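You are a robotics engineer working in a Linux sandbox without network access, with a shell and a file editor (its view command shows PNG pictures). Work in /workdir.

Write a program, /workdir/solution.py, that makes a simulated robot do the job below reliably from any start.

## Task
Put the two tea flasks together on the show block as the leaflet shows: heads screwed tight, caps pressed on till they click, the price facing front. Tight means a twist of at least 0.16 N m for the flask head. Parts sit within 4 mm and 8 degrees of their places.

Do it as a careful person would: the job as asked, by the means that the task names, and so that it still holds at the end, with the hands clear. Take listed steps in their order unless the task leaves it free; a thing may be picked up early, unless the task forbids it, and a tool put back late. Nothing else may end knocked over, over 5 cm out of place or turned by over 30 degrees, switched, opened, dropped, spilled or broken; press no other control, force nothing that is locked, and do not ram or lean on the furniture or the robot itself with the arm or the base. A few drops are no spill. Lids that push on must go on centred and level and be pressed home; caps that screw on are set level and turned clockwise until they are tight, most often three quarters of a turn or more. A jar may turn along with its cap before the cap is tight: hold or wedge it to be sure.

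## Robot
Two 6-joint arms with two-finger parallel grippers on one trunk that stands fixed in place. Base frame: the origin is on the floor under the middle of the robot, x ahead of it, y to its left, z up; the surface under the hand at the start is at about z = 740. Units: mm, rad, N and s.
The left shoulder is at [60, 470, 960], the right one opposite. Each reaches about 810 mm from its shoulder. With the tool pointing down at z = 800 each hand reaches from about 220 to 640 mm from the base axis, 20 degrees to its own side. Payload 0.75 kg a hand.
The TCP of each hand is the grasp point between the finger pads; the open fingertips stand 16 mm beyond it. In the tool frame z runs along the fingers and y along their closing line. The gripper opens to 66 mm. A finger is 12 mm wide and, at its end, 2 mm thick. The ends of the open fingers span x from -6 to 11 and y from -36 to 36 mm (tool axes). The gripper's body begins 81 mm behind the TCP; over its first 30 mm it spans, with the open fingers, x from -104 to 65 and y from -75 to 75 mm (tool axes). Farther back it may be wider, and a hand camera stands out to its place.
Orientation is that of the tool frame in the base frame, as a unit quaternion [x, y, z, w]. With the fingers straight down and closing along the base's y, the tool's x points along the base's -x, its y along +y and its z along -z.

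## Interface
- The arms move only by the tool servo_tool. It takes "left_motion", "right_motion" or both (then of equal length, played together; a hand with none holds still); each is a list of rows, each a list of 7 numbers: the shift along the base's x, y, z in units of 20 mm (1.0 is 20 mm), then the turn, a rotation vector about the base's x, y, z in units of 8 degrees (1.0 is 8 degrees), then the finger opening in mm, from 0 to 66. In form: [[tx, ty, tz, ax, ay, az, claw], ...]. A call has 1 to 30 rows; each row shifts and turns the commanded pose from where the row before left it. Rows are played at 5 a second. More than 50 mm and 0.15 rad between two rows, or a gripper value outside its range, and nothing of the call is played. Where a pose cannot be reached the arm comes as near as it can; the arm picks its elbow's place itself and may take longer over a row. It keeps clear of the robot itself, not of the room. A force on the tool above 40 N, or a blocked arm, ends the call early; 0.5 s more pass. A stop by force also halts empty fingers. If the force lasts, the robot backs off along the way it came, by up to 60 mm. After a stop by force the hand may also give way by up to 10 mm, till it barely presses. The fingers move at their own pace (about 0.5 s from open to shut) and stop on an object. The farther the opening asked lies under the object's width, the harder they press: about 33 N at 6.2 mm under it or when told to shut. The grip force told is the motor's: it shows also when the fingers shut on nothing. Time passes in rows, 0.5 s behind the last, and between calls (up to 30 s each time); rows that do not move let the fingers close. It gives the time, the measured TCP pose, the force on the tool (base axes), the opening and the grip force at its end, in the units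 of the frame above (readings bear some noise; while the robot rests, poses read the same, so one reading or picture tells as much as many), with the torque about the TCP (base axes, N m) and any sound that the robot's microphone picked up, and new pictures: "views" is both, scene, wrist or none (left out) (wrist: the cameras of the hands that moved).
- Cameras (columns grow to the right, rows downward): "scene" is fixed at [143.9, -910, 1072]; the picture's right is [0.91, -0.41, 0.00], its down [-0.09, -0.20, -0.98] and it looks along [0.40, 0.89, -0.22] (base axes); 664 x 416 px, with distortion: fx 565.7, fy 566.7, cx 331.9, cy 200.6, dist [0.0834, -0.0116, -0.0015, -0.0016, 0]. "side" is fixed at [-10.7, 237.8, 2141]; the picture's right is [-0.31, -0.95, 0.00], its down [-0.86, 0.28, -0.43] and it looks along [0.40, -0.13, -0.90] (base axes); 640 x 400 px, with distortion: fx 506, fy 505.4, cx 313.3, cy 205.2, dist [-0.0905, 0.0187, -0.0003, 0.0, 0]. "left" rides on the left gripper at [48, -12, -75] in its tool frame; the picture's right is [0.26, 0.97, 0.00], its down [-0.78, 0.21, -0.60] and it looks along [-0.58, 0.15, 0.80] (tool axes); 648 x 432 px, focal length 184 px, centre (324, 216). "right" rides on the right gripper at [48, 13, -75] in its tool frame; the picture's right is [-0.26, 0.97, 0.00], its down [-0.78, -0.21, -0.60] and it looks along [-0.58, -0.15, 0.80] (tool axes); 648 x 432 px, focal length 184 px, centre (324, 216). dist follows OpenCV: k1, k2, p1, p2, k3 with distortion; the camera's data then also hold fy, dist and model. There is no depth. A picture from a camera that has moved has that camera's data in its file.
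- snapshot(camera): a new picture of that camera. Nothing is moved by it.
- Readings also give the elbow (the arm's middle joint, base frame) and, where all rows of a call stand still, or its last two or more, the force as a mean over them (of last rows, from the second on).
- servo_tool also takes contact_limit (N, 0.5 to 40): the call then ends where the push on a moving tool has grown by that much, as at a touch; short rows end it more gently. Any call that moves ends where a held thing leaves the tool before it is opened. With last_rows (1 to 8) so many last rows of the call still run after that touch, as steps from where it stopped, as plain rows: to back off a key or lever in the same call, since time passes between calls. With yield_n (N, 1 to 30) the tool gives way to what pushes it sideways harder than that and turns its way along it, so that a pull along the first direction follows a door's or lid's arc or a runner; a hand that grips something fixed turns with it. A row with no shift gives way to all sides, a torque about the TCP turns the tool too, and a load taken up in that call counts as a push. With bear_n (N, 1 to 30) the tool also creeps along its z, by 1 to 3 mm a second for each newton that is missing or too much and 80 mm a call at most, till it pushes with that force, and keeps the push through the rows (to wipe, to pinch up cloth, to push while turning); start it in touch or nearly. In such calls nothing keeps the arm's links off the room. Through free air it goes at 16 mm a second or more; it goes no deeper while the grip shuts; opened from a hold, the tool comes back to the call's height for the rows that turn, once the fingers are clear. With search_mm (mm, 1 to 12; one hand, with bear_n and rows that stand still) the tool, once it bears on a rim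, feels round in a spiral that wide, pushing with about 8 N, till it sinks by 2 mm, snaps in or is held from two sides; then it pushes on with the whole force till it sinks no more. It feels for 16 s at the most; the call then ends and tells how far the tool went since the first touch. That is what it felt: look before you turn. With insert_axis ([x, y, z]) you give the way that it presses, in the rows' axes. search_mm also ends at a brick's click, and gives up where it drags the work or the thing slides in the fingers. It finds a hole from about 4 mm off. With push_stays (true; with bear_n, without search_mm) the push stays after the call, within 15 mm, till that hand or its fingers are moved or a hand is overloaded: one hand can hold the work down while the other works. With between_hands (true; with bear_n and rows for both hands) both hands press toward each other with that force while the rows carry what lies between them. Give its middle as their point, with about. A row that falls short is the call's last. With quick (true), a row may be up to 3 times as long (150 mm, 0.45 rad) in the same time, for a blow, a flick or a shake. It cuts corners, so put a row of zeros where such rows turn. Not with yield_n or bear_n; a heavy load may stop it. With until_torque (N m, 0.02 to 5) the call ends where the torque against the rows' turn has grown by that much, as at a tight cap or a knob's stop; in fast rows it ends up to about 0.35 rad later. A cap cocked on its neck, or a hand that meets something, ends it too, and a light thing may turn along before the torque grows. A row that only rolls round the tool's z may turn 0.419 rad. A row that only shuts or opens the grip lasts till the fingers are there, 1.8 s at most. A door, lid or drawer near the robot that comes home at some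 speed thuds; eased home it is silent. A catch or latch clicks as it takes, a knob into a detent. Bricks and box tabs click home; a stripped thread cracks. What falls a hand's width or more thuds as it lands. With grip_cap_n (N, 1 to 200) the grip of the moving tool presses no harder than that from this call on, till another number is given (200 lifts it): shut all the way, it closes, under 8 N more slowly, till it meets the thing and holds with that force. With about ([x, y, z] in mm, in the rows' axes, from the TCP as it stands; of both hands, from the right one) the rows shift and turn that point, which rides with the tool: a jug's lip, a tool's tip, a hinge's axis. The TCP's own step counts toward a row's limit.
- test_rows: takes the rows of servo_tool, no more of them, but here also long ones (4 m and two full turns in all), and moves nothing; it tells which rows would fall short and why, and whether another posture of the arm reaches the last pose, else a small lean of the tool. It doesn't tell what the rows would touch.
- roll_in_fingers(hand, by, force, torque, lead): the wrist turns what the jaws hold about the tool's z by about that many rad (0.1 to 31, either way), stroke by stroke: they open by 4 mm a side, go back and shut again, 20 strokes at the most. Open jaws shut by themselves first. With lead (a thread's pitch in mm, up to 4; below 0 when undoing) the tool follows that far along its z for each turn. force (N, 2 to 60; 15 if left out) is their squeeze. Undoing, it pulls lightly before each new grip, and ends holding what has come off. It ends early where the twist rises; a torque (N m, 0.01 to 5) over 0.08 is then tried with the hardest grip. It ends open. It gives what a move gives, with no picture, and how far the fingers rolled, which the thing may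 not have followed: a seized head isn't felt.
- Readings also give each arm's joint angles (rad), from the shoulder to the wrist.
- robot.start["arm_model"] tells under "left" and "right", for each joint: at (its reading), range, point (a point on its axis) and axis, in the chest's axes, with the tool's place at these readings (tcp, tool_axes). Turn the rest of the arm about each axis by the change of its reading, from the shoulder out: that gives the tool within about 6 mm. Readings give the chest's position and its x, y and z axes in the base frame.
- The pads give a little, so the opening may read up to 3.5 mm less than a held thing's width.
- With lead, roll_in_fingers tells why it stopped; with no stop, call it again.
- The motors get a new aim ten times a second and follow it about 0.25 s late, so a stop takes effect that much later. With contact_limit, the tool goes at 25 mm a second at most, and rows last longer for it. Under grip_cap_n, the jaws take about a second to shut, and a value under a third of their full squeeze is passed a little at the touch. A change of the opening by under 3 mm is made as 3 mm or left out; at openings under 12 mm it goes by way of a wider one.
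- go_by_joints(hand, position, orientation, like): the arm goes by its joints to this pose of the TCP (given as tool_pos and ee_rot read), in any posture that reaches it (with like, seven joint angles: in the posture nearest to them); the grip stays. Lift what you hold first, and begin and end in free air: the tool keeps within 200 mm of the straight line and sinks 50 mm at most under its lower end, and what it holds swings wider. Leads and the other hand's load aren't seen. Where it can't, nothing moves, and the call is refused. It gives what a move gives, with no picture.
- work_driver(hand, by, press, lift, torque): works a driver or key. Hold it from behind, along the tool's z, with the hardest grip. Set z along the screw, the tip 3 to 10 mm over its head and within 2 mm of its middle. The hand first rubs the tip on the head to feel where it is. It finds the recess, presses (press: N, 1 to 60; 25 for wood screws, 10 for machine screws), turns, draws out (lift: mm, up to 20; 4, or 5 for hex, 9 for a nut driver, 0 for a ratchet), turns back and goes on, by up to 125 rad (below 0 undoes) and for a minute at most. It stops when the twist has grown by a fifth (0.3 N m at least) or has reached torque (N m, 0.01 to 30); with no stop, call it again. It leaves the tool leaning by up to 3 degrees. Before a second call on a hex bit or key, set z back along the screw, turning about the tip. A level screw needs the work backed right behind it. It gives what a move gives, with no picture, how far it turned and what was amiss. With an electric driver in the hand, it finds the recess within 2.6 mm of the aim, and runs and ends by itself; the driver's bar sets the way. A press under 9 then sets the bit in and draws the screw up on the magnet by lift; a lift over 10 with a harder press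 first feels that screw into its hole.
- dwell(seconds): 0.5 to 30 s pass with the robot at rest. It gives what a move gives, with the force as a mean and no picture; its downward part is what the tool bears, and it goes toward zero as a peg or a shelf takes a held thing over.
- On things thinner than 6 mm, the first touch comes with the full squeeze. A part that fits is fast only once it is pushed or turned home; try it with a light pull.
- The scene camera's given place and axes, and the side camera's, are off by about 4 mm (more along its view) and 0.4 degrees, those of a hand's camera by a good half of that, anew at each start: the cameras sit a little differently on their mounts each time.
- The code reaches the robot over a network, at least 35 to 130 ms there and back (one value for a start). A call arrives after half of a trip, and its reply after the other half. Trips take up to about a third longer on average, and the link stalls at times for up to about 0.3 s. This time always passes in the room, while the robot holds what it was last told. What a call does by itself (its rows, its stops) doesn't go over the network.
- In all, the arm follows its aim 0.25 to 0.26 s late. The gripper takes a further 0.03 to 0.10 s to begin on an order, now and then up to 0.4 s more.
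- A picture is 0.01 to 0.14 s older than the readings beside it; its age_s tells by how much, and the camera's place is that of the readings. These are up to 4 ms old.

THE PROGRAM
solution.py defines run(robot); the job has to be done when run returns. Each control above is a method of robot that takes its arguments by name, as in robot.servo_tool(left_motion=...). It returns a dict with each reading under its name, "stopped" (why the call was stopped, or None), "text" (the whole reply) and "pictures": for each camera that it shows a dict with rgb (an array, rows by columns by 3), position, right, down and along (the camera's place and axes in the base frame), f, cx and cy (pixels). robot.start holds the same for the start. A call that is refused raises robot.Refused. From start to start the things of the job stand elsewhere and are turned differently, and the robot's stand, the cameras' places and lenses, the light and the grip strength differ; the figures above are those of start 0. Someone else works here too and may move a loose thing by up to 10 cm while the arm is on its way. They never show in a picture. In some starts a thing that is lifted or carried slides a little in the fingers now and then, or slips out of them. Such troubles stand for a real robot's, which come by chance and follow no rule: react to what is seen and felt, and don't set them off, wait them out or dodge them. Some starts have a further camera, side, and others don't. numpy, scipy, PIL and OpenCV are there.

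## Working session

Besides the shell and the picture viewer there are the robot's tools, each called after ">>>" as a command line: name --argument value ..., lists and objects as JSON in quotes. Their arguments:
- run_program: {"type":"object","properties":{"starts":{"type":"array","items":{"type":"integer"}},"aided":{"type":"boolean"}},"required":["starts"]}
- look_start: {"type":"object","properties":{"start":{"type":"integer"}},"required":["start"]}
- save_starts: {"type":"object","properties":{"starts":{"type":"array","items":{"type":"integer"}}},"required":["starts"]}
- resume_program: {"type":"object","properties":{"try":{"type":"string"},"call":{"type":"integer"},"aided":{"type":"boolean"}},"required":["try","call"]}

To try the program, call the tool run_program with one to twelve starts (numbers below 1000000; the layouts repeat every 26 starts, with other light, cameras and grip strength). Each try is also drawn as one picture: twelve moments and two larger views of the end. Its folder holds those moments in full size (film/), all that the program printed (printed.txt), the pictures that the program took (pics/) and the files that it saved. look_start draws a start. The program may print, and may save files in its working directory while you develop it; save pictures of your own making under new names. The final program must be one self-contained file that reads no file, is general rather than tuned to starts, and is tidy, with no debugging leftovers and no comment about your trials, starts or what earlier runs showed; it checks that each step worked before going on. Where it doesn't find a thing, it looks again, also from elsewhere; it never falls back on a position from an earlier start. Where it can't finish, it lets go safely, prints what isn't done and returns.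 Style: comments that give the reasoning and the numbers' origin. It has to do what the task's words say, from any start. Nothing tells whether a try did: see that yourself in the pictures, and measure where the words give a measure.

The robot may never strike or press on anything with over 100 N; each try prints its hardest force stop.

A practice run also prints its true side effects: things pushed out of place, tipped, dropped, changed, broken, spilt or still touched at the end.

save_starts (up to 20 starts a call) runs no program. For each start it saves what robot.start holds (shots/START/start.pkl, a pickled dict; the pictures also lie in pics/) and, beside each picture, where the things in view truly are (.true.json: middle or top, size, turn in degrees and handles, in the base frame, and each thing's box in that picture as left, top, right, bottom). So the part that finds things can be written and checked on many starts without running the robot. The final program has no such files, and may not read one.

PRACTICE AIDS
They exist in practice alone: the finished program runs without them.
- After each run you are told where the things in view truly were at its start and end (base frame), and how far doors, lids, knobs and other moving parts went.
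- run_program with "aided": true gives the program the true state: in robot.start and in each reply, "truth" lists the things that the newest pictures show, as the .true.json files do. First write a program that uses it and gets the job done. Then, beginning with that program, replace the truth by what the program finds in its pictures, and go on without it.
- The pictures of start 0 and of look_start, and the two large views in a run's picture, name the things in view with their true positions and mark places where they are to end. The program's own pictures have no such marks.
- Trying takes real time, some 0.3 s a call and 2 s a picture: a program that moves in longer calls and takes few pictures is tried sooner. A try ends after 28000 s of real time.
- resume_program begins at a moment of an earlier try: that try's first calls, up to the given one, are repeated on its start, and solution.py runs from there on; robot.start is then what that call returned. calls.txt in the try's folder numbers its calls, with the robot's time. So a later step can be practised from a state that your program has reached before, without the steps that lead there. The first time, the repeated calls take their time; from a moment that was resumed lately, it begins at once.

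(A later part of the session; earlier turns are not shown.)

```bash
cd /workdir; cat src/b_vision.py; cat tmp/harness.py; cat tmp/ed.py
```

```text
# ----------------------------------------------------------------------------
# Shapes: what hides what, and which edges a camera should see.
# ----------------------------------------------------------------------------
class Shape:
    """Tubes (round the own z), convex solids and thin rods, with the edges worth matching.

    step is the direction in log-RGB in which the colour changes from the shape to
    whatever lies behind its outline; None where that can go either way.
    """

    def __init__(self, tubes=(), solids=(), rods=(), circles=(), lines=(), flanks=None, step=None):
        self.tubes = list(tubes)                # (inner radius, outer radius, low z, high z)
        self.rods = [(np.asarray(a, float), np.asarray(b, float), radius) for a, b, radius in rods]
        self.solids = [np.asarray(s, float) for s in solids] + [prism(*rod) for rod in self.rods]
        self.planes = [np.unique(ConvexHull(s).equations.round(5), axis=0) for s in self.solids]
        self.circles = list(circles)            # (radius, z)
        self.lines = [np.asarray(line, float) for line in lines]
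        self.flanks = [t[1:] for t in self.tubes] if flanks is None else list(flanks)
        self.step = np.zeros(3) if step is None else unit(step)
        corners = [box((-r, r), (-r, r), (low, high)) for _, r, low, high in self.tubes] + self.solids + self.lines
        self.bounds = np.array([np.vstack(corners).min(0), np.vstack(corners).max(0)])

    def edges(self, eye, spacing):
        """Points and tangents of the edges; the flanks of tubes and rods depend on the eye."""
        points, tangents, lines = [], [], list(self.lines)
        for radius, z in self.circles:
            points.append(circle(radius, z, max(24, int(2 * np.pi * radius / spacing))))
            tangents.append(np.cross(EZ, points[-1]) / radius)
        for radius, low, high in self.flanks:
            if np.hypot(*eye[:2]) > 1.05 * radius:
                for a in heading(eye) + np.array([-1, 1]) * np.arccos(radius / np.hypot(*eye[:2])):
                    x, y = radius * np.cos(a), radius * np.sin(a)
                    lines.append(np.array([[x, y, low], [x, y, high]]))
        for a, b, radius in self.rods:
            lines += [np.array([a, b]) + side * radius * unit(np.cross(b - a, eye - a)) for side in (1, -1)]
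        for a, b in lines:
            n = max(2, int(np.linalg.norm(b - a) / spacing))
            points.append(a + (b - a) * ((np.arange(n) + 0.5) / n)[:, None])
            tangents.append(np.tile(unit(b - a), (n, 1)))
        return (np.vstack(points), np.vstack(tangents)) if points else (np.zeros((0, 3)),) * 2

    def hides(self, points, eye, slack=0.2):
        """Whether the way from each point to the eye runs through the shape, shrunk by slack."""
        way = eye - points
        hidden = np.zeros(len(points), bool)
        with np.errstate(divide='ignore', invalid='ignore'):
            a = (way[:, :2] ** 2).sum(1)
            mid = -(points[:, :2] * way[:, :2]).sum(1) / a
            nearest = (points[:, :2] ** 2).sum(1) - a * mid ** 2
            for inner, outer, low, high in self.tubes:
                t0, t1 = (low + slack - points[:, 2]) / way[:, 2], (high - slack - points[:, 2]) / way[:, 2]
                half = np.sqrt(((outer - slack) ** 2 - nearest) / a)
                enter = np.maximum(np.maximum(np.minimum(t0, t1), mid - half), 0)
                leave = np.minimum(np.minimum(np.maximum(t0, t1), mid + half), 1)
                bore = np.sqrt(((inner + slack) ** 2 - nearest) / a) if inner else np.nan
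                hidden |= (enter < leave) & ~((enter > mid - bore) & (leave < mid + bore))
            for planes in self.planes:
                height, rate = points @ planes[:, :3].T + planes[:, 3] + slack, way @ planes[:, :3].T
                t = -height / np.where(rate == 0, 1e-12, rate)
                hidden |= np.where(rate < 0, t, 0).max(1).clip(0) < np.where(rate >= 0, t, 1).min(1).clip(None, 1)
        return hidden

    def distance(self, points):
        """How far the points are from the shape; negative inside."""
        r, z = np.hypot(points[:, 0], points[:, 1]), points[:, 2]
        nearest = np.full(len(points), np.inf)
        for inner, outer, low, high in self.tubes:
            dr, dz = np.maximum(r - outer, inner - r) if inner else r - outer, np.maximum(low - z, z - high)
            nearest = np.minimum(nearest, np.hypot(dr.clip(0), dz.clip(0)) + np.maximum(dr, dz).clip(None, 0))
        for planes in self.planes:
            nearest = np.minimum(nearest, (points @ planes[:, :3].T + planes[:, 3]).max(1))
        return nearest

    def skin(self, spacing):
        """Points spread over the outside of the shape."""
        points = []
        for _, outer, low, high in self.tubes:
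            for z in np.linspace(low, high, 2 + int((high - low) / spacing)):
                points.append(circle(outer, z, 4 + int(2 * np.pi * outer / spacing)))
        for corners in self.solids:
            for a, b, c in corners[ConvexHull(corners).simplices]:
                n = 1 + int(2 * max(np.linalg.norm([a - b, b - c, c - a], axis=1)) / spacing)
                points.append([(i * a + j * b + (n - i - j) * c) / n for i in range(n + 1) for j in range(n + 1 - i)])
        points = np.vstack(self.solids + points)
        first = np.unique(np.round(points / spacing), axis=0, return_index=True)[1]
        return points[np.union1d(first, np.arange(sum(len(s) for s in self.solids)))]


def circle(radius, z, n):
    a = np.linspace(0, 2 * np.pi, n, endpoint=False)
    return np.c_[radius * np.cos(a), radius * np.sin(a), z + 0 * a]


def prism(a, b, radius):
    rim = Rotation.align_vectors([b - a], [EZ])[0].apply(circle(radius, 0, 8))
    return np.vstack([a + rim, b + rim])


def box(x, y, z):
    return np.array(list(itertools.product(x, y, z)), float)


def loop(corners):
    corners = list(corners)
    return list(zip(corners, corners[1:] + corners[:1]))


def outline(x, y, z):
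    return loop([(x[0], y[0], z), (x[1], y[0], z), (x[1], y[1], z), (x[0], y[1], z)])


class Body:
    def __init__(self, shape, T):
        self.shape, self.T = shape, T

    def hides(self, points, eye, slack=0.2):
        local = np.linalg.inv(self.T)
        points, eye = apply(local, points), apply(local, eye)
        # Only lines of sight that pass the shape's bounding ball need the full test.
        middle, radius = self.shape.bounds.mean(0), np.linalg.norm(np.ptp(self.shape.bounds, axis=0)) / 2
        hidden = np.linalg.norm(np.cross(unit(points - eye), middle - eye), axis=1) < radius + abs(slack)
        if hidden.any():
            hidden[hidden] = self.shape.hides(points[hidden], eye, slack)
        return hidden

    def distance(self, points, cap):
        """Distances of the points from the body, worked out only where they are under cap."""
        local = apply(inv(self.T), points)
        near = ((local > self.shape.bounds[0] - cap) & (local < self.shape.bounds[1] + cap)).all(1)
        result = np.full(len(points), float(cap))
        result[near] = self.shape.distance(local[near]).clip(None, cap)
        return result


class Picture:
    """One camera picture; T is the camera's pose (right, down, along) as far as it is known."""

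    def __init__(self, data):
        self.rgb = cv2.GaussianBlur(np.asarray(data['rgb'], np.float32), (0, 0), 0.6)
        # In logarithms a shadow shifts all three colours alike and exposure drops out.
        self.log = np.log(self.rgb + 12)
        axes = Rotation.from_matrix(np.array([data['right'], data['down'], data['along']]).T)
        self.T = pose(data['position'], axes.as_matrix())
        self.f = np.array([data['f'], data.get('fy', data['f'])])
        self.centre = np.array([data['cx'], data['cy']]) - 0.5      # counted from the first pixel's middle
        self.dist = data.get('dist')
        self.size = np.array(self.rgb.shape[1::-1])
        self.screens, self.other_arm = [], []   # the robot's bodies in the way; the first ride with this camera

    @property
    def eye(self):
        return self.T[:3, 3]

    def project(self, points):
        p = apply(inv(self.T), points)
        xy = p[..., :2] / np.maximum(p[..., 2:], 1e-3)
        if self.dist is not None:
            k1, k2, p1, p2, k3 = self.dist
            xy = xy.clip(-1.2, 1.2)             # the lens polynomial folds back far outside the picture
            x, y = xy[..., 0], xy[..., 1]
            r2 = x * x + y * y
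            gain = 1 + r2 * (k1 + r2 * (k2 + r2 * k3))
            xy = np.stack([x * gain + 2 * p1 * x * y + p2 * (r2 + 2 * x * x),
                           y * gain + 2 * p2 * x * y + p1 * (r2 + 2 * y * y)], -1)
        return xy * self.f + self.centre

    def shows(self, uv, margin=3):
        return ((uv > margin) & (uv < self.size - 1 - margin)).all(-1)

    def sees(self, points, things=(), slack=-0.5):
        """Whether the points are in the picture, and behind neither the robot nor the things."""
        seen = self.shows(self.project(points))
        for body in self.screens:
            seen[seen] = ~body.hides(apply(inv(self.T), points[seen]), np.zeros(3), min(slack, -1.0))
        for body in [*things, *self.other_arm]:
            seen[seen] = ~body.hides(points[seen], self.eye, slack)
        return seen

    def at(self, image, uv):
        flat = np.asarray(uv, np.float32).reshape(-1, 2)
        pad = np.zeros((1000 - len(flat) % 1000, 2), np.float32)    # remap wants a 2-D map of modest size
        grid = np.vstack([flat, pad]).reshape(-1, 1000, 2)
        out = cv2.remap(image, grid, None, cv2.INTER_LINEAR, borderMode=cv2.BORDER_REPLICATE)
        return out.reshape(-1, *image.shape[2:])[:len(flat)].reshape(*np.shape(uv)[:-1], *image.shape[2:])


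class Edges:
    """The edges of some bodies that a picture should show, and the colour steps found across them."""

    def __init__(self, picture, bodies, others, reach, outlines_only=False, gap_px=3.0):
        self.picture, eye = picture, picture.eye
        points, tangents, steps, owners = [], [], [], []
        for k, body in enumerate(bodies):
            local = apply(np.linalg.inv(body.T), eye)
            p, t = body.shape.edges(local, max(1.0, gap_px * np.linalg.norm(local) / picture.f[0]))
            # An edge with the shape on just one side of it is part of the outline.
            side, far = 0.8 * unit(np.cross(t, p - local)), local + 3 * (p - local)
            inside = (body.shape.hides(far + 3 * side, local, 0).astype(int)
                      - body.shape.hides(far - 3 * side, local, 0))
            if not (body.shape.tubes or body.shape.solids):
                inside[:] = 1                   # bare lines are listed with the inside on their left
            keep = (inside != 0) if outlines_only else np.ones(len(p), bool)
            points.append(apply(body.T, p[keep]))
            tangents.append(t[keep] @ body.T[:3, :3].T)
            steps.append(inside[keep, None] * body.shape.step * np.linalg.det(body.T))
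            owners.append(np.full(keep.sum(), k))
        points, tangents, steps, owners = (np.concatenate(a) for a in (points, tangents, steps, owners))
        seen = picture.sees(points, others)
        for body in bodies:
            seen[seen] = ~body.hides(points[seen], eye)
        self.points, self.steps, self.owners = points[seen], steps[seen], owners[seen]
        self.uv = picture.project(self.points)
        along = unit(picture.project(self.points + 0.1 * tangents[seen]) - self.uv)
        self.normals = np.c_[-along[:, 1], along[:, 0]]
        self.search(along, reach)

    def search(self, along, reach):
        """Up to six colour steps within reach of each point, to a fraction of a pixel."""
        picture = self.picture
        s = np.arange(-reach - 2, reach + 2.1, 0.5 if reach < 8 else 1.0)
        k = int(round(1 / (s[1] - s[0])))
        uv = self.uv[:, None] + s[:, None] * self.normals[:, None]
        profile = sum(picture.at(picture.rgb, uv + d * along[:, None]) for d in (-1.2, 0, 1.2)) / 3
        # Differences of the plain values put an edge where it is; dividing by the brightness
        # a little farther off on both sides weighs it the same in light and in shade.
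        level = cv2.blur(profile, (6 * k + 1, 1))[:, k:-k] + 12 if len(uv) else profile[:, k:-k]
        change = (profile[:, 2 * k:] - profile[:, :-2 * k]) / level
        signed = self.steps.any(1)[:, None]
        strength = np.where(signed, (change * self.steps[:, None]).sum(2), np.linalg.norm(change, axis=2))
        before, here, after = strength[:, :-2], strength[:, 1:-1], strength[:, 2:]
        peak = (here > before) & (here >= after) & (here > 0.02) & picture.shows(uv[:, k + 1:-k - 1], 1)
        place = s[k + 1:-k - 1] + (after - before) / np.maximum(2 * here - before - after, 1e-6) / (2 * k)
        best = np.argsort(-np.where(peak, here, 0), axis=1)[:, :6]
        self.offsets = np.take_along_axis(place, best, 1)
        found = np.take_along_axis(np.where(peak, here, 0), best, 1)
        self.weights = found ** 2 / (found ** 2 + 0.1 ** 2)     # grain stays under 0.05, true edges pass 0.1

    def shift(self, move):
        return ((self.picture.project(apply(move, self.points)) - self.uv) * self.normals).sum(1)

    def pull(self, shift, sigma):
        """How sure each point is to have its edge nearby, and how far off that lies (pixels)."""
        miss = self.offsets - shift[:, None]
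        vote = self.weights * np.exp(-0.5 * (miss / sigma) ** 2)
        total = vote.sum(1)
        return total / (total + 0.15), (vote * miss).sum(1) / np.maximum(total, 1e-9)

    def support(self, shift=0.0, sigma=1.0):
        miss = self.offsets - np.reshape(shift, (-1, 1))
        return (self.weights * np.exp(-0.5 * (miss / sigma) ** 2)).max(1, initial=0)


def freedom(shift=(0, 0, 0), turn=(0, 0, 0), axes=np.eye(3)):
    """One column (shift, turn) for each way that a thing may be off, scaled to one sigma (mm, degrees)."""
    B = np.zeros((6, 6))
    B[:3, :3], B[3:, 3:] = axes * np.broadcast_to(shift, 3), axes * np.broadcast_to(turn, 3) * DEG
    return B[:, B.any(0)]


class Fit:
    """The rigid move that lays the bodies' edges on those in the pictures.

    stages are (search reach in pixels, outlines only). Each stage shares every point out
    among the steps found near it, with a window that narrows from round to round.
    """

    def __init__(self, pictures, bodies, others, about, free, stages=((6, False), (3, False)), start=None):
        def move(a):
            twist = free @ a
            return shifted(turned(np.eye(4), twist[3:], about), twist[:3])

        a = np.zeros(free.shape[1]) if start is None else np.array(start, float)
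        for reach, outlines_only in stages:
            placed = [Body(b.shape, move(a) @ b.T) for b in bodies]
            self.edges = [Edges(p, placed, others, reach, outlines_only) for p in pictures]
            back = inv(move(a))
            shifts = [e.shift(np.eye(4)) for e in self.edges]
            slopes = [np.stack([e.shift(move(a + 0.01 * d) @ back) / 0.01 for d in np.eye(len(a))], 1)
                      for e in self.edges]
            for sigma in np.geomspace(reach / 2, max(0.6, reach / 10), 8):
                info, gradient = np.eye(len(a)), -a
                for e, shift, J in zip(self.edges, shifts, slopes):
                    sure, miss = e.pull(shift, sigma)
                    # Neighbouring points err together, so each counts as if twice as noisy.
                    w = sure / (2 * sigma) ** 2
                    info, gradient = info + (J.T * w) @ J, gradient + J.T @ (w * miss)
                a = a + np.linalg.solve(info, gradient)
                shifts = [e.shift(move(a) @ back) for e in self.edges]
        self.move, self.a, self.doubt = move(a), a, np.linalg.inv(info)
        self.covariance = free @ self.doubt @ free.T
        self.supports = [e.support(shift) for e, shift in zip(self.edges, shifts)]
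        self.count = sum(len(s) for s in self.supports)
        self.total = sum(s.sum() for s in self.supports)
        self.support = self.total / max(self.count, 1)
# dev harness: loads the sources, logs fits as pictures
import glob,pickle,time,sys,json,os,traceback,builtins
for _f in sorted(glob.glob('/workdir/src/[a-z]_*.py')): exec(compile(open(_f).read(),_f,'exec'))
np.set_printoptions(precision=1,suppress=True,linewidth=170)
NAMES={'flask boot':BOOT,'tea flask':FLASK,'carry ring':RING,'tea strainer':STRAINER,'flask head':HEAD,'spout cap':CAP,'price sign':SIGN}
class Spy:
    def __init__(s,robot,n=0): s.r=robot;s.start=robot.start;s.Refused=robot.Refused;s.n=n;s.log=[];s.truth=robot.start.get('truth');s.t=0;s.pics=0
    def __getattr__(s,name):
        def call(**k):
            r=getattr(s.r,name)(**k);s.n+=1;s.t=r.get('time_s',s.t);s.pics+=name=='snapshot'
            if r.get('truth'): s.truth=r['truth']
            s.log.append((s.n,name,k,{a:b for a,b in r.items() if a not in('pictures','text')}))
            odd=[(a,b) for a,b in r.items() if a not in s.start and 'allow a turn' not in a and 'mean force' not in a and 'stopped in' not in a and a not in('truth','taken','stops so far')]
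            if odd or r['stopped']: say('   !',name,r['stopped'],odd)
            return r
        return call
SPY=None;KIT=None;FITS={};BEST=(0,None)
LOG=open('dev.txt','w',buffering=1)
def say(*a): builtins.print(f'[{SPY.n} {SPY.t:.0f}s]',*a,file=LOG)
NP=[]
def print(*a):
    say('PRINT',*a);NP.append(SPY.n)
    if len(NP)<7: builtins.print(f'[{SPY.n}]',str(a[0])[14:90])
    if sys.exc_info()[0]: say('   from',' < '.join(f'{f.name}:{f.lineno}' for f in traceback.extract_tb(sys.exc_info()[2])[::-1] if f.name not in('g','call')))
    if len(NP)>MAXT or len(NP)>3 and NP[-4]==SPY.n: raise RuntimeError('too much trouble')
MAXT=12
def overlay(tag,pad=25):
    if BEST[1] is None or id(BEST[1]) not in FITS: return
    fit=FITS[id(BEST[1])][0];e=fit.edges[0];p=e.picture
    if not len(e.uv): return
    uv=p.project(apply(fit.move@inv(fit.placed),e.points))
    lo=np.maximum(uv.min(0)-pad,0).astype(int);hi=np.minimum(uv.max(0)+pad,p.size).astype(int);sc=min(4,420/max(hi-lo))
    im=p.rgb[lo[1]:hi[1],lo[0]:hi[0],::-1];im=np.clip(255*(im/max(np.percentile(im,98),60)*.85)**.7,0,255).astype(np.uint8)
    im=cv2.resize(im,None,fx=sc,fy=sc,interpolation=cv2.INTER_CUBIC)
    for (u,v),k in zip((uv-lo+.5)*sc,fit.supports[0]): cv2.circle(im,(int(u),int(v)),1,(255,0,255) if k>.3 else (0,0,255),-1)
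    im=im[::-1,::-1].copy();cv2.putText(im,f'{SPY.n} {tag} {BEST[0]:.2f}',(3,14),0,.45,(0,255,255))
    os.makedirs('fits',exist_ok=True);cv2.imwrite(f'fits/{SPY.n:04d}_{len(os.listdir("fits")):03d}.jpg',im)
_init=Fit.__init__
def _fi(s,pictures,bodies,others,about,free,stages=((6,False),(3,False)),start=None):
    global LAST
    _E=Edges.__init__;seen=[]
    def E(e,p,b,*a,**k): seen.append(b[0].T);_E(e,p,b,*a,**k)
    Edges.__init__=E
    try: _init(s,pictures,bodies,others,about,free,stages,start)
    finally: Edges.__init__=_E
    s.placed=seen[-1]@np.linalg.inv(bodies[0].T);LAST=s
Fit.__init__=_fi
_judge=judge;NJ=0
def judge(*a,**k):
    global NJ
    r=_judge(*a,**k);FITS[id(r[1])]=(LAST,r[1]);NJ+=1;return r
_best=best_of
def best_of(*a,**k):
    global BEST
    BEST=_best(*a,**k);return BEST
def true_of(part):
    if part is None or part.T is None: return ''
    c=apply(part.T,part.kind.height/2*EZ+(10.5*EX if part.kind is RING else 0))
    o=[(np.array(t['centre'])-KIT,t) for t in SPY.truth or [] if NAMES.get(t['name']) is part.kind]
    if not o: return f'at {c}'
    p,t=min(o,key=lambda x:np.linalg.norm(x[0]-c))
    return f"e-t {c-p} tilt {lean(part.T)/DEG:.0f}/{t['tilt']}"+(f" yaw {heading(part.T[:3,0])/DEG:.0f}/{t['yaw']:.0f}" if not part.kind.round else '')+f" z{t['foot_top_z'][0]:.0f}"
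def watch(cls,name,after=None,before=None):
    f=getattr(cls,name)
    def g(s,*a,**k):
        global NJ
        if before: before(s,*a,**k)
        n=SPY.n;r='raised';j=NJ
        try: r=f(s,*a,**k);return r
        finally:
            if after: after(s,r,(SPY.n-n,NJ-j),*a,**k)
    setattr(cls,name,g)
def sc(n): return f'{BEST[0]:.2f}/{n[1]}'
def _cl(s,r,n,part,*a,**k): overlay(part.name);say(' rest',part.name,r,sc(n),true_of(part))
def _se(s,r,n,part,*a,**k): overlay('seated');say(' seated',part.name,r,sc(n),BEST[1] is not None and (BEST[1][:3,3]-s.goal(part)[:3,3],round(lean(BEST[1])/DEG,1)),stack(part.side))
def _ch(s,r,n,arm,*a,**k): s.things();overlay('held');say(' held',r or '',sc(n),f'gap {arm.gap} pad',apply(inv(arm.in_hand),PAD),true_of(arm.held))
def _st(s,r,n,T,point=PAD,*a,**k): n[0] and say('  settle',n[0],apply(T,point)-apply(s.tool(),point),twist(T,s.tool())[3:]/DEG)
def _sl(s,r,n,ring,*a): overlay('loop');say(' loop',r,sc(n),true_of(ring))
def _sk(s,r,n,arm,part,height,stance,angle,press): say(f' stroke {min(angle,stance[2])/DEG:.0f} press {press} ->',r if r=='raised' else f'{r/DEG:.0f}','proofs',part.proofs)
def _ts(s,r,n,*a): say(' stance',r if r=='raised' else (np.array(r[:3])/DEG,r[3][0]*10))
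def _pl(s,r,n,arm,part,goal): r and r!='raised' and say(' plan',arm.name,part.name,'to',goal[:3,3],f'tilt {np.arccos(-r[0][2,2])/DEG:.0f} world tilt {np.arccos(-(r[1]@r[0])[2,2])/DEG:.0f} az {heading((r[1]@r[0])[:3,1])/DEG-90:.0f}',r[2]*10)
def _sp(s,r,n,part,*a): say(' spot',part.name,r,sc(n),true_of(part))
def _lk(s,r,n,arm,*a,**k):
    FITS.clear()
    if r!='raised' and (r.support<.5 or np.abs(arm.x[18:21]).max()>1.3): say("  look",f"{r.support:.2f}",arm.x[18:21])
def _adv(s,part): checkpoint(s);say('==',part.name,'placed' if part.placed else '',[a.name for a in s.arms.values() if a.held],'pics',SPY.pics)
watch(Room,'confirm',_cl);watch(Hands,'check_held',_ch);watch(Arm,'settle',_st);watch(Job,'seated',_se);watch(Job,'see_loop',_sl)
watch(Job,'stroke',_sk);watch(Job,'turning_stance',_ts);watch(Hands,'plan',_pl);watch(Room,'spot',_sp);watch(Room,'look',_lk);watch(Job,'advance',before=_adv)
watch(Room,'watch_block',lambda s,r,n,arm:say(' block',f'{LAST.support:.2f}',apply(s.block,(0,0,0)),heading(s.block[:3,0])/DEG,[(np.array(t['centre'])-KIT,t['yaw']) for t in SPY.truth or [] if t['name']=='show block']))
def checkpoint(job):
    st=dict(n=SPY.n,KIT=KIT,parts={p.name:{a:b for a,b in vars(p).items() if a not in('kind','shape')} for p in job.parts.values()},platform=job.platform.T,block=job.block,leaflet=job.leaflet.T,
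      arms={k:{a:(b.name if isinstance(b,Part) else b) for a,b in vars(m).items() if a not in('robot','reply')} for k,m in job.arms.items()})
    os.makedirs('ck',exist_ok=True);pickle.dump(st,open(f'ck/{SPY.n}.pkl','wb'))
def restore(robot,run,n):
    global SPY,KIT
    st=pickle.load(open(glob.glob(f'/workdir/runs/{run}*/ck/{n}.pkl')[0],'rb'));SPY=Spy(robot,st['n']);KIT=st['KIT'];job=Job(SPY,np.eye(4));by={p.name:p for p in job.parts.values()}
    for n,d in st['parts'].items(): vars(by[n]).update(d)
    job.platform.T=st['platform'];job.block=st['block'];job.leaflet=Body(easel(3),st.get('leaflet',pose()))
    for k,d in st['arms'].items(): vars(job.arms[k]).update(d);job.arms[k].held=by.get(d['held'])
    job.survey=lambda:None
    return job
def begin(robot):
    global SPY,KIT
    SPY=Spy(robot)
    sg=[t for t in robot.start.get('truth',[]) if t['name']=='price sign']
    K=locate_kit(Picture(robot.start['pictures']['scene']))
    KIT=np.array([sg[0]['centre'][0]+147.5,sg[0]['centre'][1],0]) if sg else K[:3,3]
    return Job(SPY,K)
def guarded(f):
    def run(robot):
        try: f(robot);say('DONE',stack(1),'|',stack(-1))
        except Exception: traceback.print_exc(file=LOG);builtins.print(traceback.format_exc()[-400:])
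        pickle.dump(SPY.log,open('log.pkl','wb'))
    return run
def stack(side):
    o=[]
    for t in SPY.truth or []:
        k=NAMES.get(t['name']);c=np.array(t['centre'])-KIT;s=SEATS.get(side,SLOT)
        if k and np.hypot(c[0]-s[0],c[1]-s[1])<25: o.append((c[2],f"{k.name.split()[-1][:2]}({c[0]-s[0]:.0f},{c[1]-s[1]:.0f} z{t['foot_top_z'][0]:.0f} y{t['yaw']:.0f} t{t['tilt']})"))
    return ' '.join(s for _,s in sorted(o))
def sub(f,old,new):
    s=open(f).read(); assert s.count(old)>=1,(f,old); open(f,'w').write(s.replace(old,new))
def between(f,a,b,new):
    s=open(f).read(); i=s.index(a); j=s.index(b,i) if b else len(s); open(f,'w').write(s[:i]+new+s[j:])
A,B,C,D,E,F,G,H=['/workdir/src/'+n+'.py' for n in('a_geom','b_vision','c_kit','d_arm','e_find','f_room','g_hands','h_job')]
```

```bash
cd /workdir; cat tmp/strokes.py; python3 tmp/strokes.py 027_start36 | head -120; ls runs | tail -8
```

```text
import re,sys,glob
for run in sys.argv[1:]:
    out=[];print('##',run)
    for l in open(glob.glob(f'/workdir/runs/{run}*/dev.txt')[0]):
        m=re.search(r'\[(\d+) .*stroke (-?\d+) press (\d+) -> (\S+) proofs (\d)',l)
        if m: out.append(f'|{m[2]}p{m[3]}P{m[5]}')
        m=re.search(r'rest \w+ head .*z(\d+)',l)
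        if m and out: out.append(f'z{m[1][1:]}')
        m=re.search(r'loop (\w+) (\S+)/.*yaw (\S+)/(\S+)',l)
        if m: out.append(f'{m[4]}'+(f'({int(m[3])-int(m[4]):+d},{m[2][1:]})' if m[1]=='True' else '(?)'))
        if '==' in l and out: print(' '.join(out));out=[]
        if 'stance' in l or 'head placed' in l: print(l.strip()[:110])
## 027_start36
[149 276s]  stance (array([ 75. , -40.9,  42. ]), array([ -8.6,   8.8,  12.4, -10.9,  -5.4,   9.3]))
|42p0P0 -136(+3,.63) |42p0P0 -178(+356,.59) |42p0P0 140(+1,.62) |42p0P0 98(+3,.59) |11p0P0 87(+6,.60)
[215 384s]  stance (array([40. , 34.3, 60. ]), array([ 4.9,  7.4, 11.2,  5.5,  7.7, -9.8]))
|9p0P0 -89(+1,.61)
[344 652s] == left head placed [] pics 108
[344 652s]  stance (array([ 80. , -41.3,  60. ]), array([ -9.2,   9.5,  11.4, -12.1,  -7.5,  10. ]))
[344 652s]  stance (array([ 80. , -41.3,  26. ]), array([-8.2,  8.5, 13.4, -6.2, -5.2,  5.4]))
|60p8P0 z87 84(-55,.61) |26p24P0 z87 84(-33,.61) |26p24P1 z87 83(-31,.61) |26p24P1 z87 82(-28,.61) |26p24P1 z87 81(-32,.61) |26p24P1 z86 79(-28,.60) |26p24P1 z86 78(-26,.61) |26p24P1 z86 78(-29,.59) |26p24P1 z86 78(-24,.61) |26p24P1 z86 77(-36,.55) |26p24P1 z85 76(-23,.58) |26p24P1 z85 75(-24,.60) |26p24P1 z85 73(-21,.60) |26p24P1 z85 73(-22,.62) |26p24P1 z85 72(-30,.62) |26p24P1 z84 71(-23,.62) |26p24P1 z84 69(-21,.61) |26p24P1 z84 68(-22,.61) |26p24P1 z84 67(-33,.60) |26p24P1 z84 58(-22,.59) |26p24P1 z84 35(-6,.56) |26p24P1 z84 12(+0,.52) |26p24P1 z83 -9(?) |60p8P1 z83 -69(+181,.41) |26p24P1 z83 -95(?) |60p8P1 z83 -155(+10,.59) |26p24P1 z83 -178(+6,.60) |60p2P2 z83 121(-1,.40) |29p2P2 z83 94(+4,.64) |7p2P2 z83 86(-12,.54) |60p2P2 z83 26(-2,.55) |60p2P2 z83 -35(?) |60p2P2 z83 -96(?) |60p2P2 z83 -157(+8,.64) |60p2P2 z83 142(-4,.62) |47p2P2 z83 93(+3,.57) |5p2P2 z83 89(-41,.65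) |60p2P2 z83 29(-2,.60) |60p2P2 z83 -32(?) |60p2P2 z83 -92(+216,.38) |33p2P2 z83 -126(+3,.66) |60p2P2 z83 174(-342,.61) |60p2P2 z83 114(-1,.43) |22p2P2 z83 91(-7,.66) |60p2P2 z83 32(-21,.55) |60p2P2 z83 -28(?) |60p2P2 z83 -87(?) |60p2P2 z83 -148(+1,.61) |60p2P2 z83 151(-314,.54) |60p2P2 z83 90(+0,.58)
[790 1359s] == left head placed [] pics 159
[790 1359s]  stance (array([ 80. , -41.3,  60. ]), array([ -9.2,   9.6,  11.4, -12. ,  -7.5,   9.9]))
[790 1359s]  stance (array([ 80. , -41.3,  26. ]), array([-8.2,  8.6, 13.3, -6.1, -5.3,  5.3]))
[816 1401s] == right head placed [] pics 168
[816 1401s]  stance (array([40. , 34.3, 60. ]), array([ 4.8,  7.2, 11.3,  5.4,  7.8, -9.8]))
[816 1401s]  stance (array([35. , 34.3, 26. ]), array([ 5.6,  7. , 11.4,  2. ,  7.2, -4.3]))
|60p8P0 z87 -90(+1,.53) |60p8P0 z87 -92(+1,.55) |60p8P0 z86 -94(+2,.55) |60p8P0 z86 -146(+0,.62) |26p24P0 z86 -146(+0,.67) |26p24P0 z86 -147(+0,.67) |26p24P0 z85 -147(+0,.54) |26p24P0 z85 -150(+1,.66) |26p24P0 z85 -150(+0,.66) |26p24P0 z85 -150(+0,.66) |26p24P0 z85 -151(+0,.59) |26p24P0 z84 -152(+1,.62) |26p24P0 z84 -153(+1,.51) |26p24P0 z84 -155(+0,.60) |26p24P0 z84 -156(+0,.51) |26p24P0 z84 -162(+1,.54) |26p24P0 z84 -179(+2,.64) |26p24P0 z84 156(+1,.65) |26p24P1 z84 130(+0,.66) |60p2P2 z84 69(+0,.54) |60p2P2 z84 9(?) |60p2P2 z84 -51(?) |60p2P2 z84 -111(+5,.64) |60p2P2 z84 -171(+1,.64) |60p2P2 z84 130(-2,.64) |60p2P2 z84 70(-3,.54) |60p2P2 z84 11(?) |60p2P2 z84 -49(?) |60p2P2 z84 -108(+2,.67) |60p2P2 z84 -168(+0,.51) |60p2P2 z84 133(-3,.65) |60p2P2 z84 74(-2,.49) |60p2P2 z84 16(?) |60p2P2 z84 -43(?) |60p2P2 z84 -102(+4,.52) |60p2P2 z84 -163(+0,.43) |60p2P2 z84 138(-3,.62) |60p2P2 z84 78(-1,.54) |60p2P2 z84 19(?) |60p2P2 z84 -41(?) |60p2P2 z84 -100(+6,.53) |60p2P2 z84 -159(+0,.41) |60p2P2 z84 142(-3,.64) |60p2P2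 z84 82(-3,.53) |60p2P2 z84 23(?) |60p2P2 z84 -36(?) |60p2P2 z84 -95(+6,.51)
024_start26
025_start26
025_start27
026_start36
027_start26
027_start27
027_start36
027_start41
```

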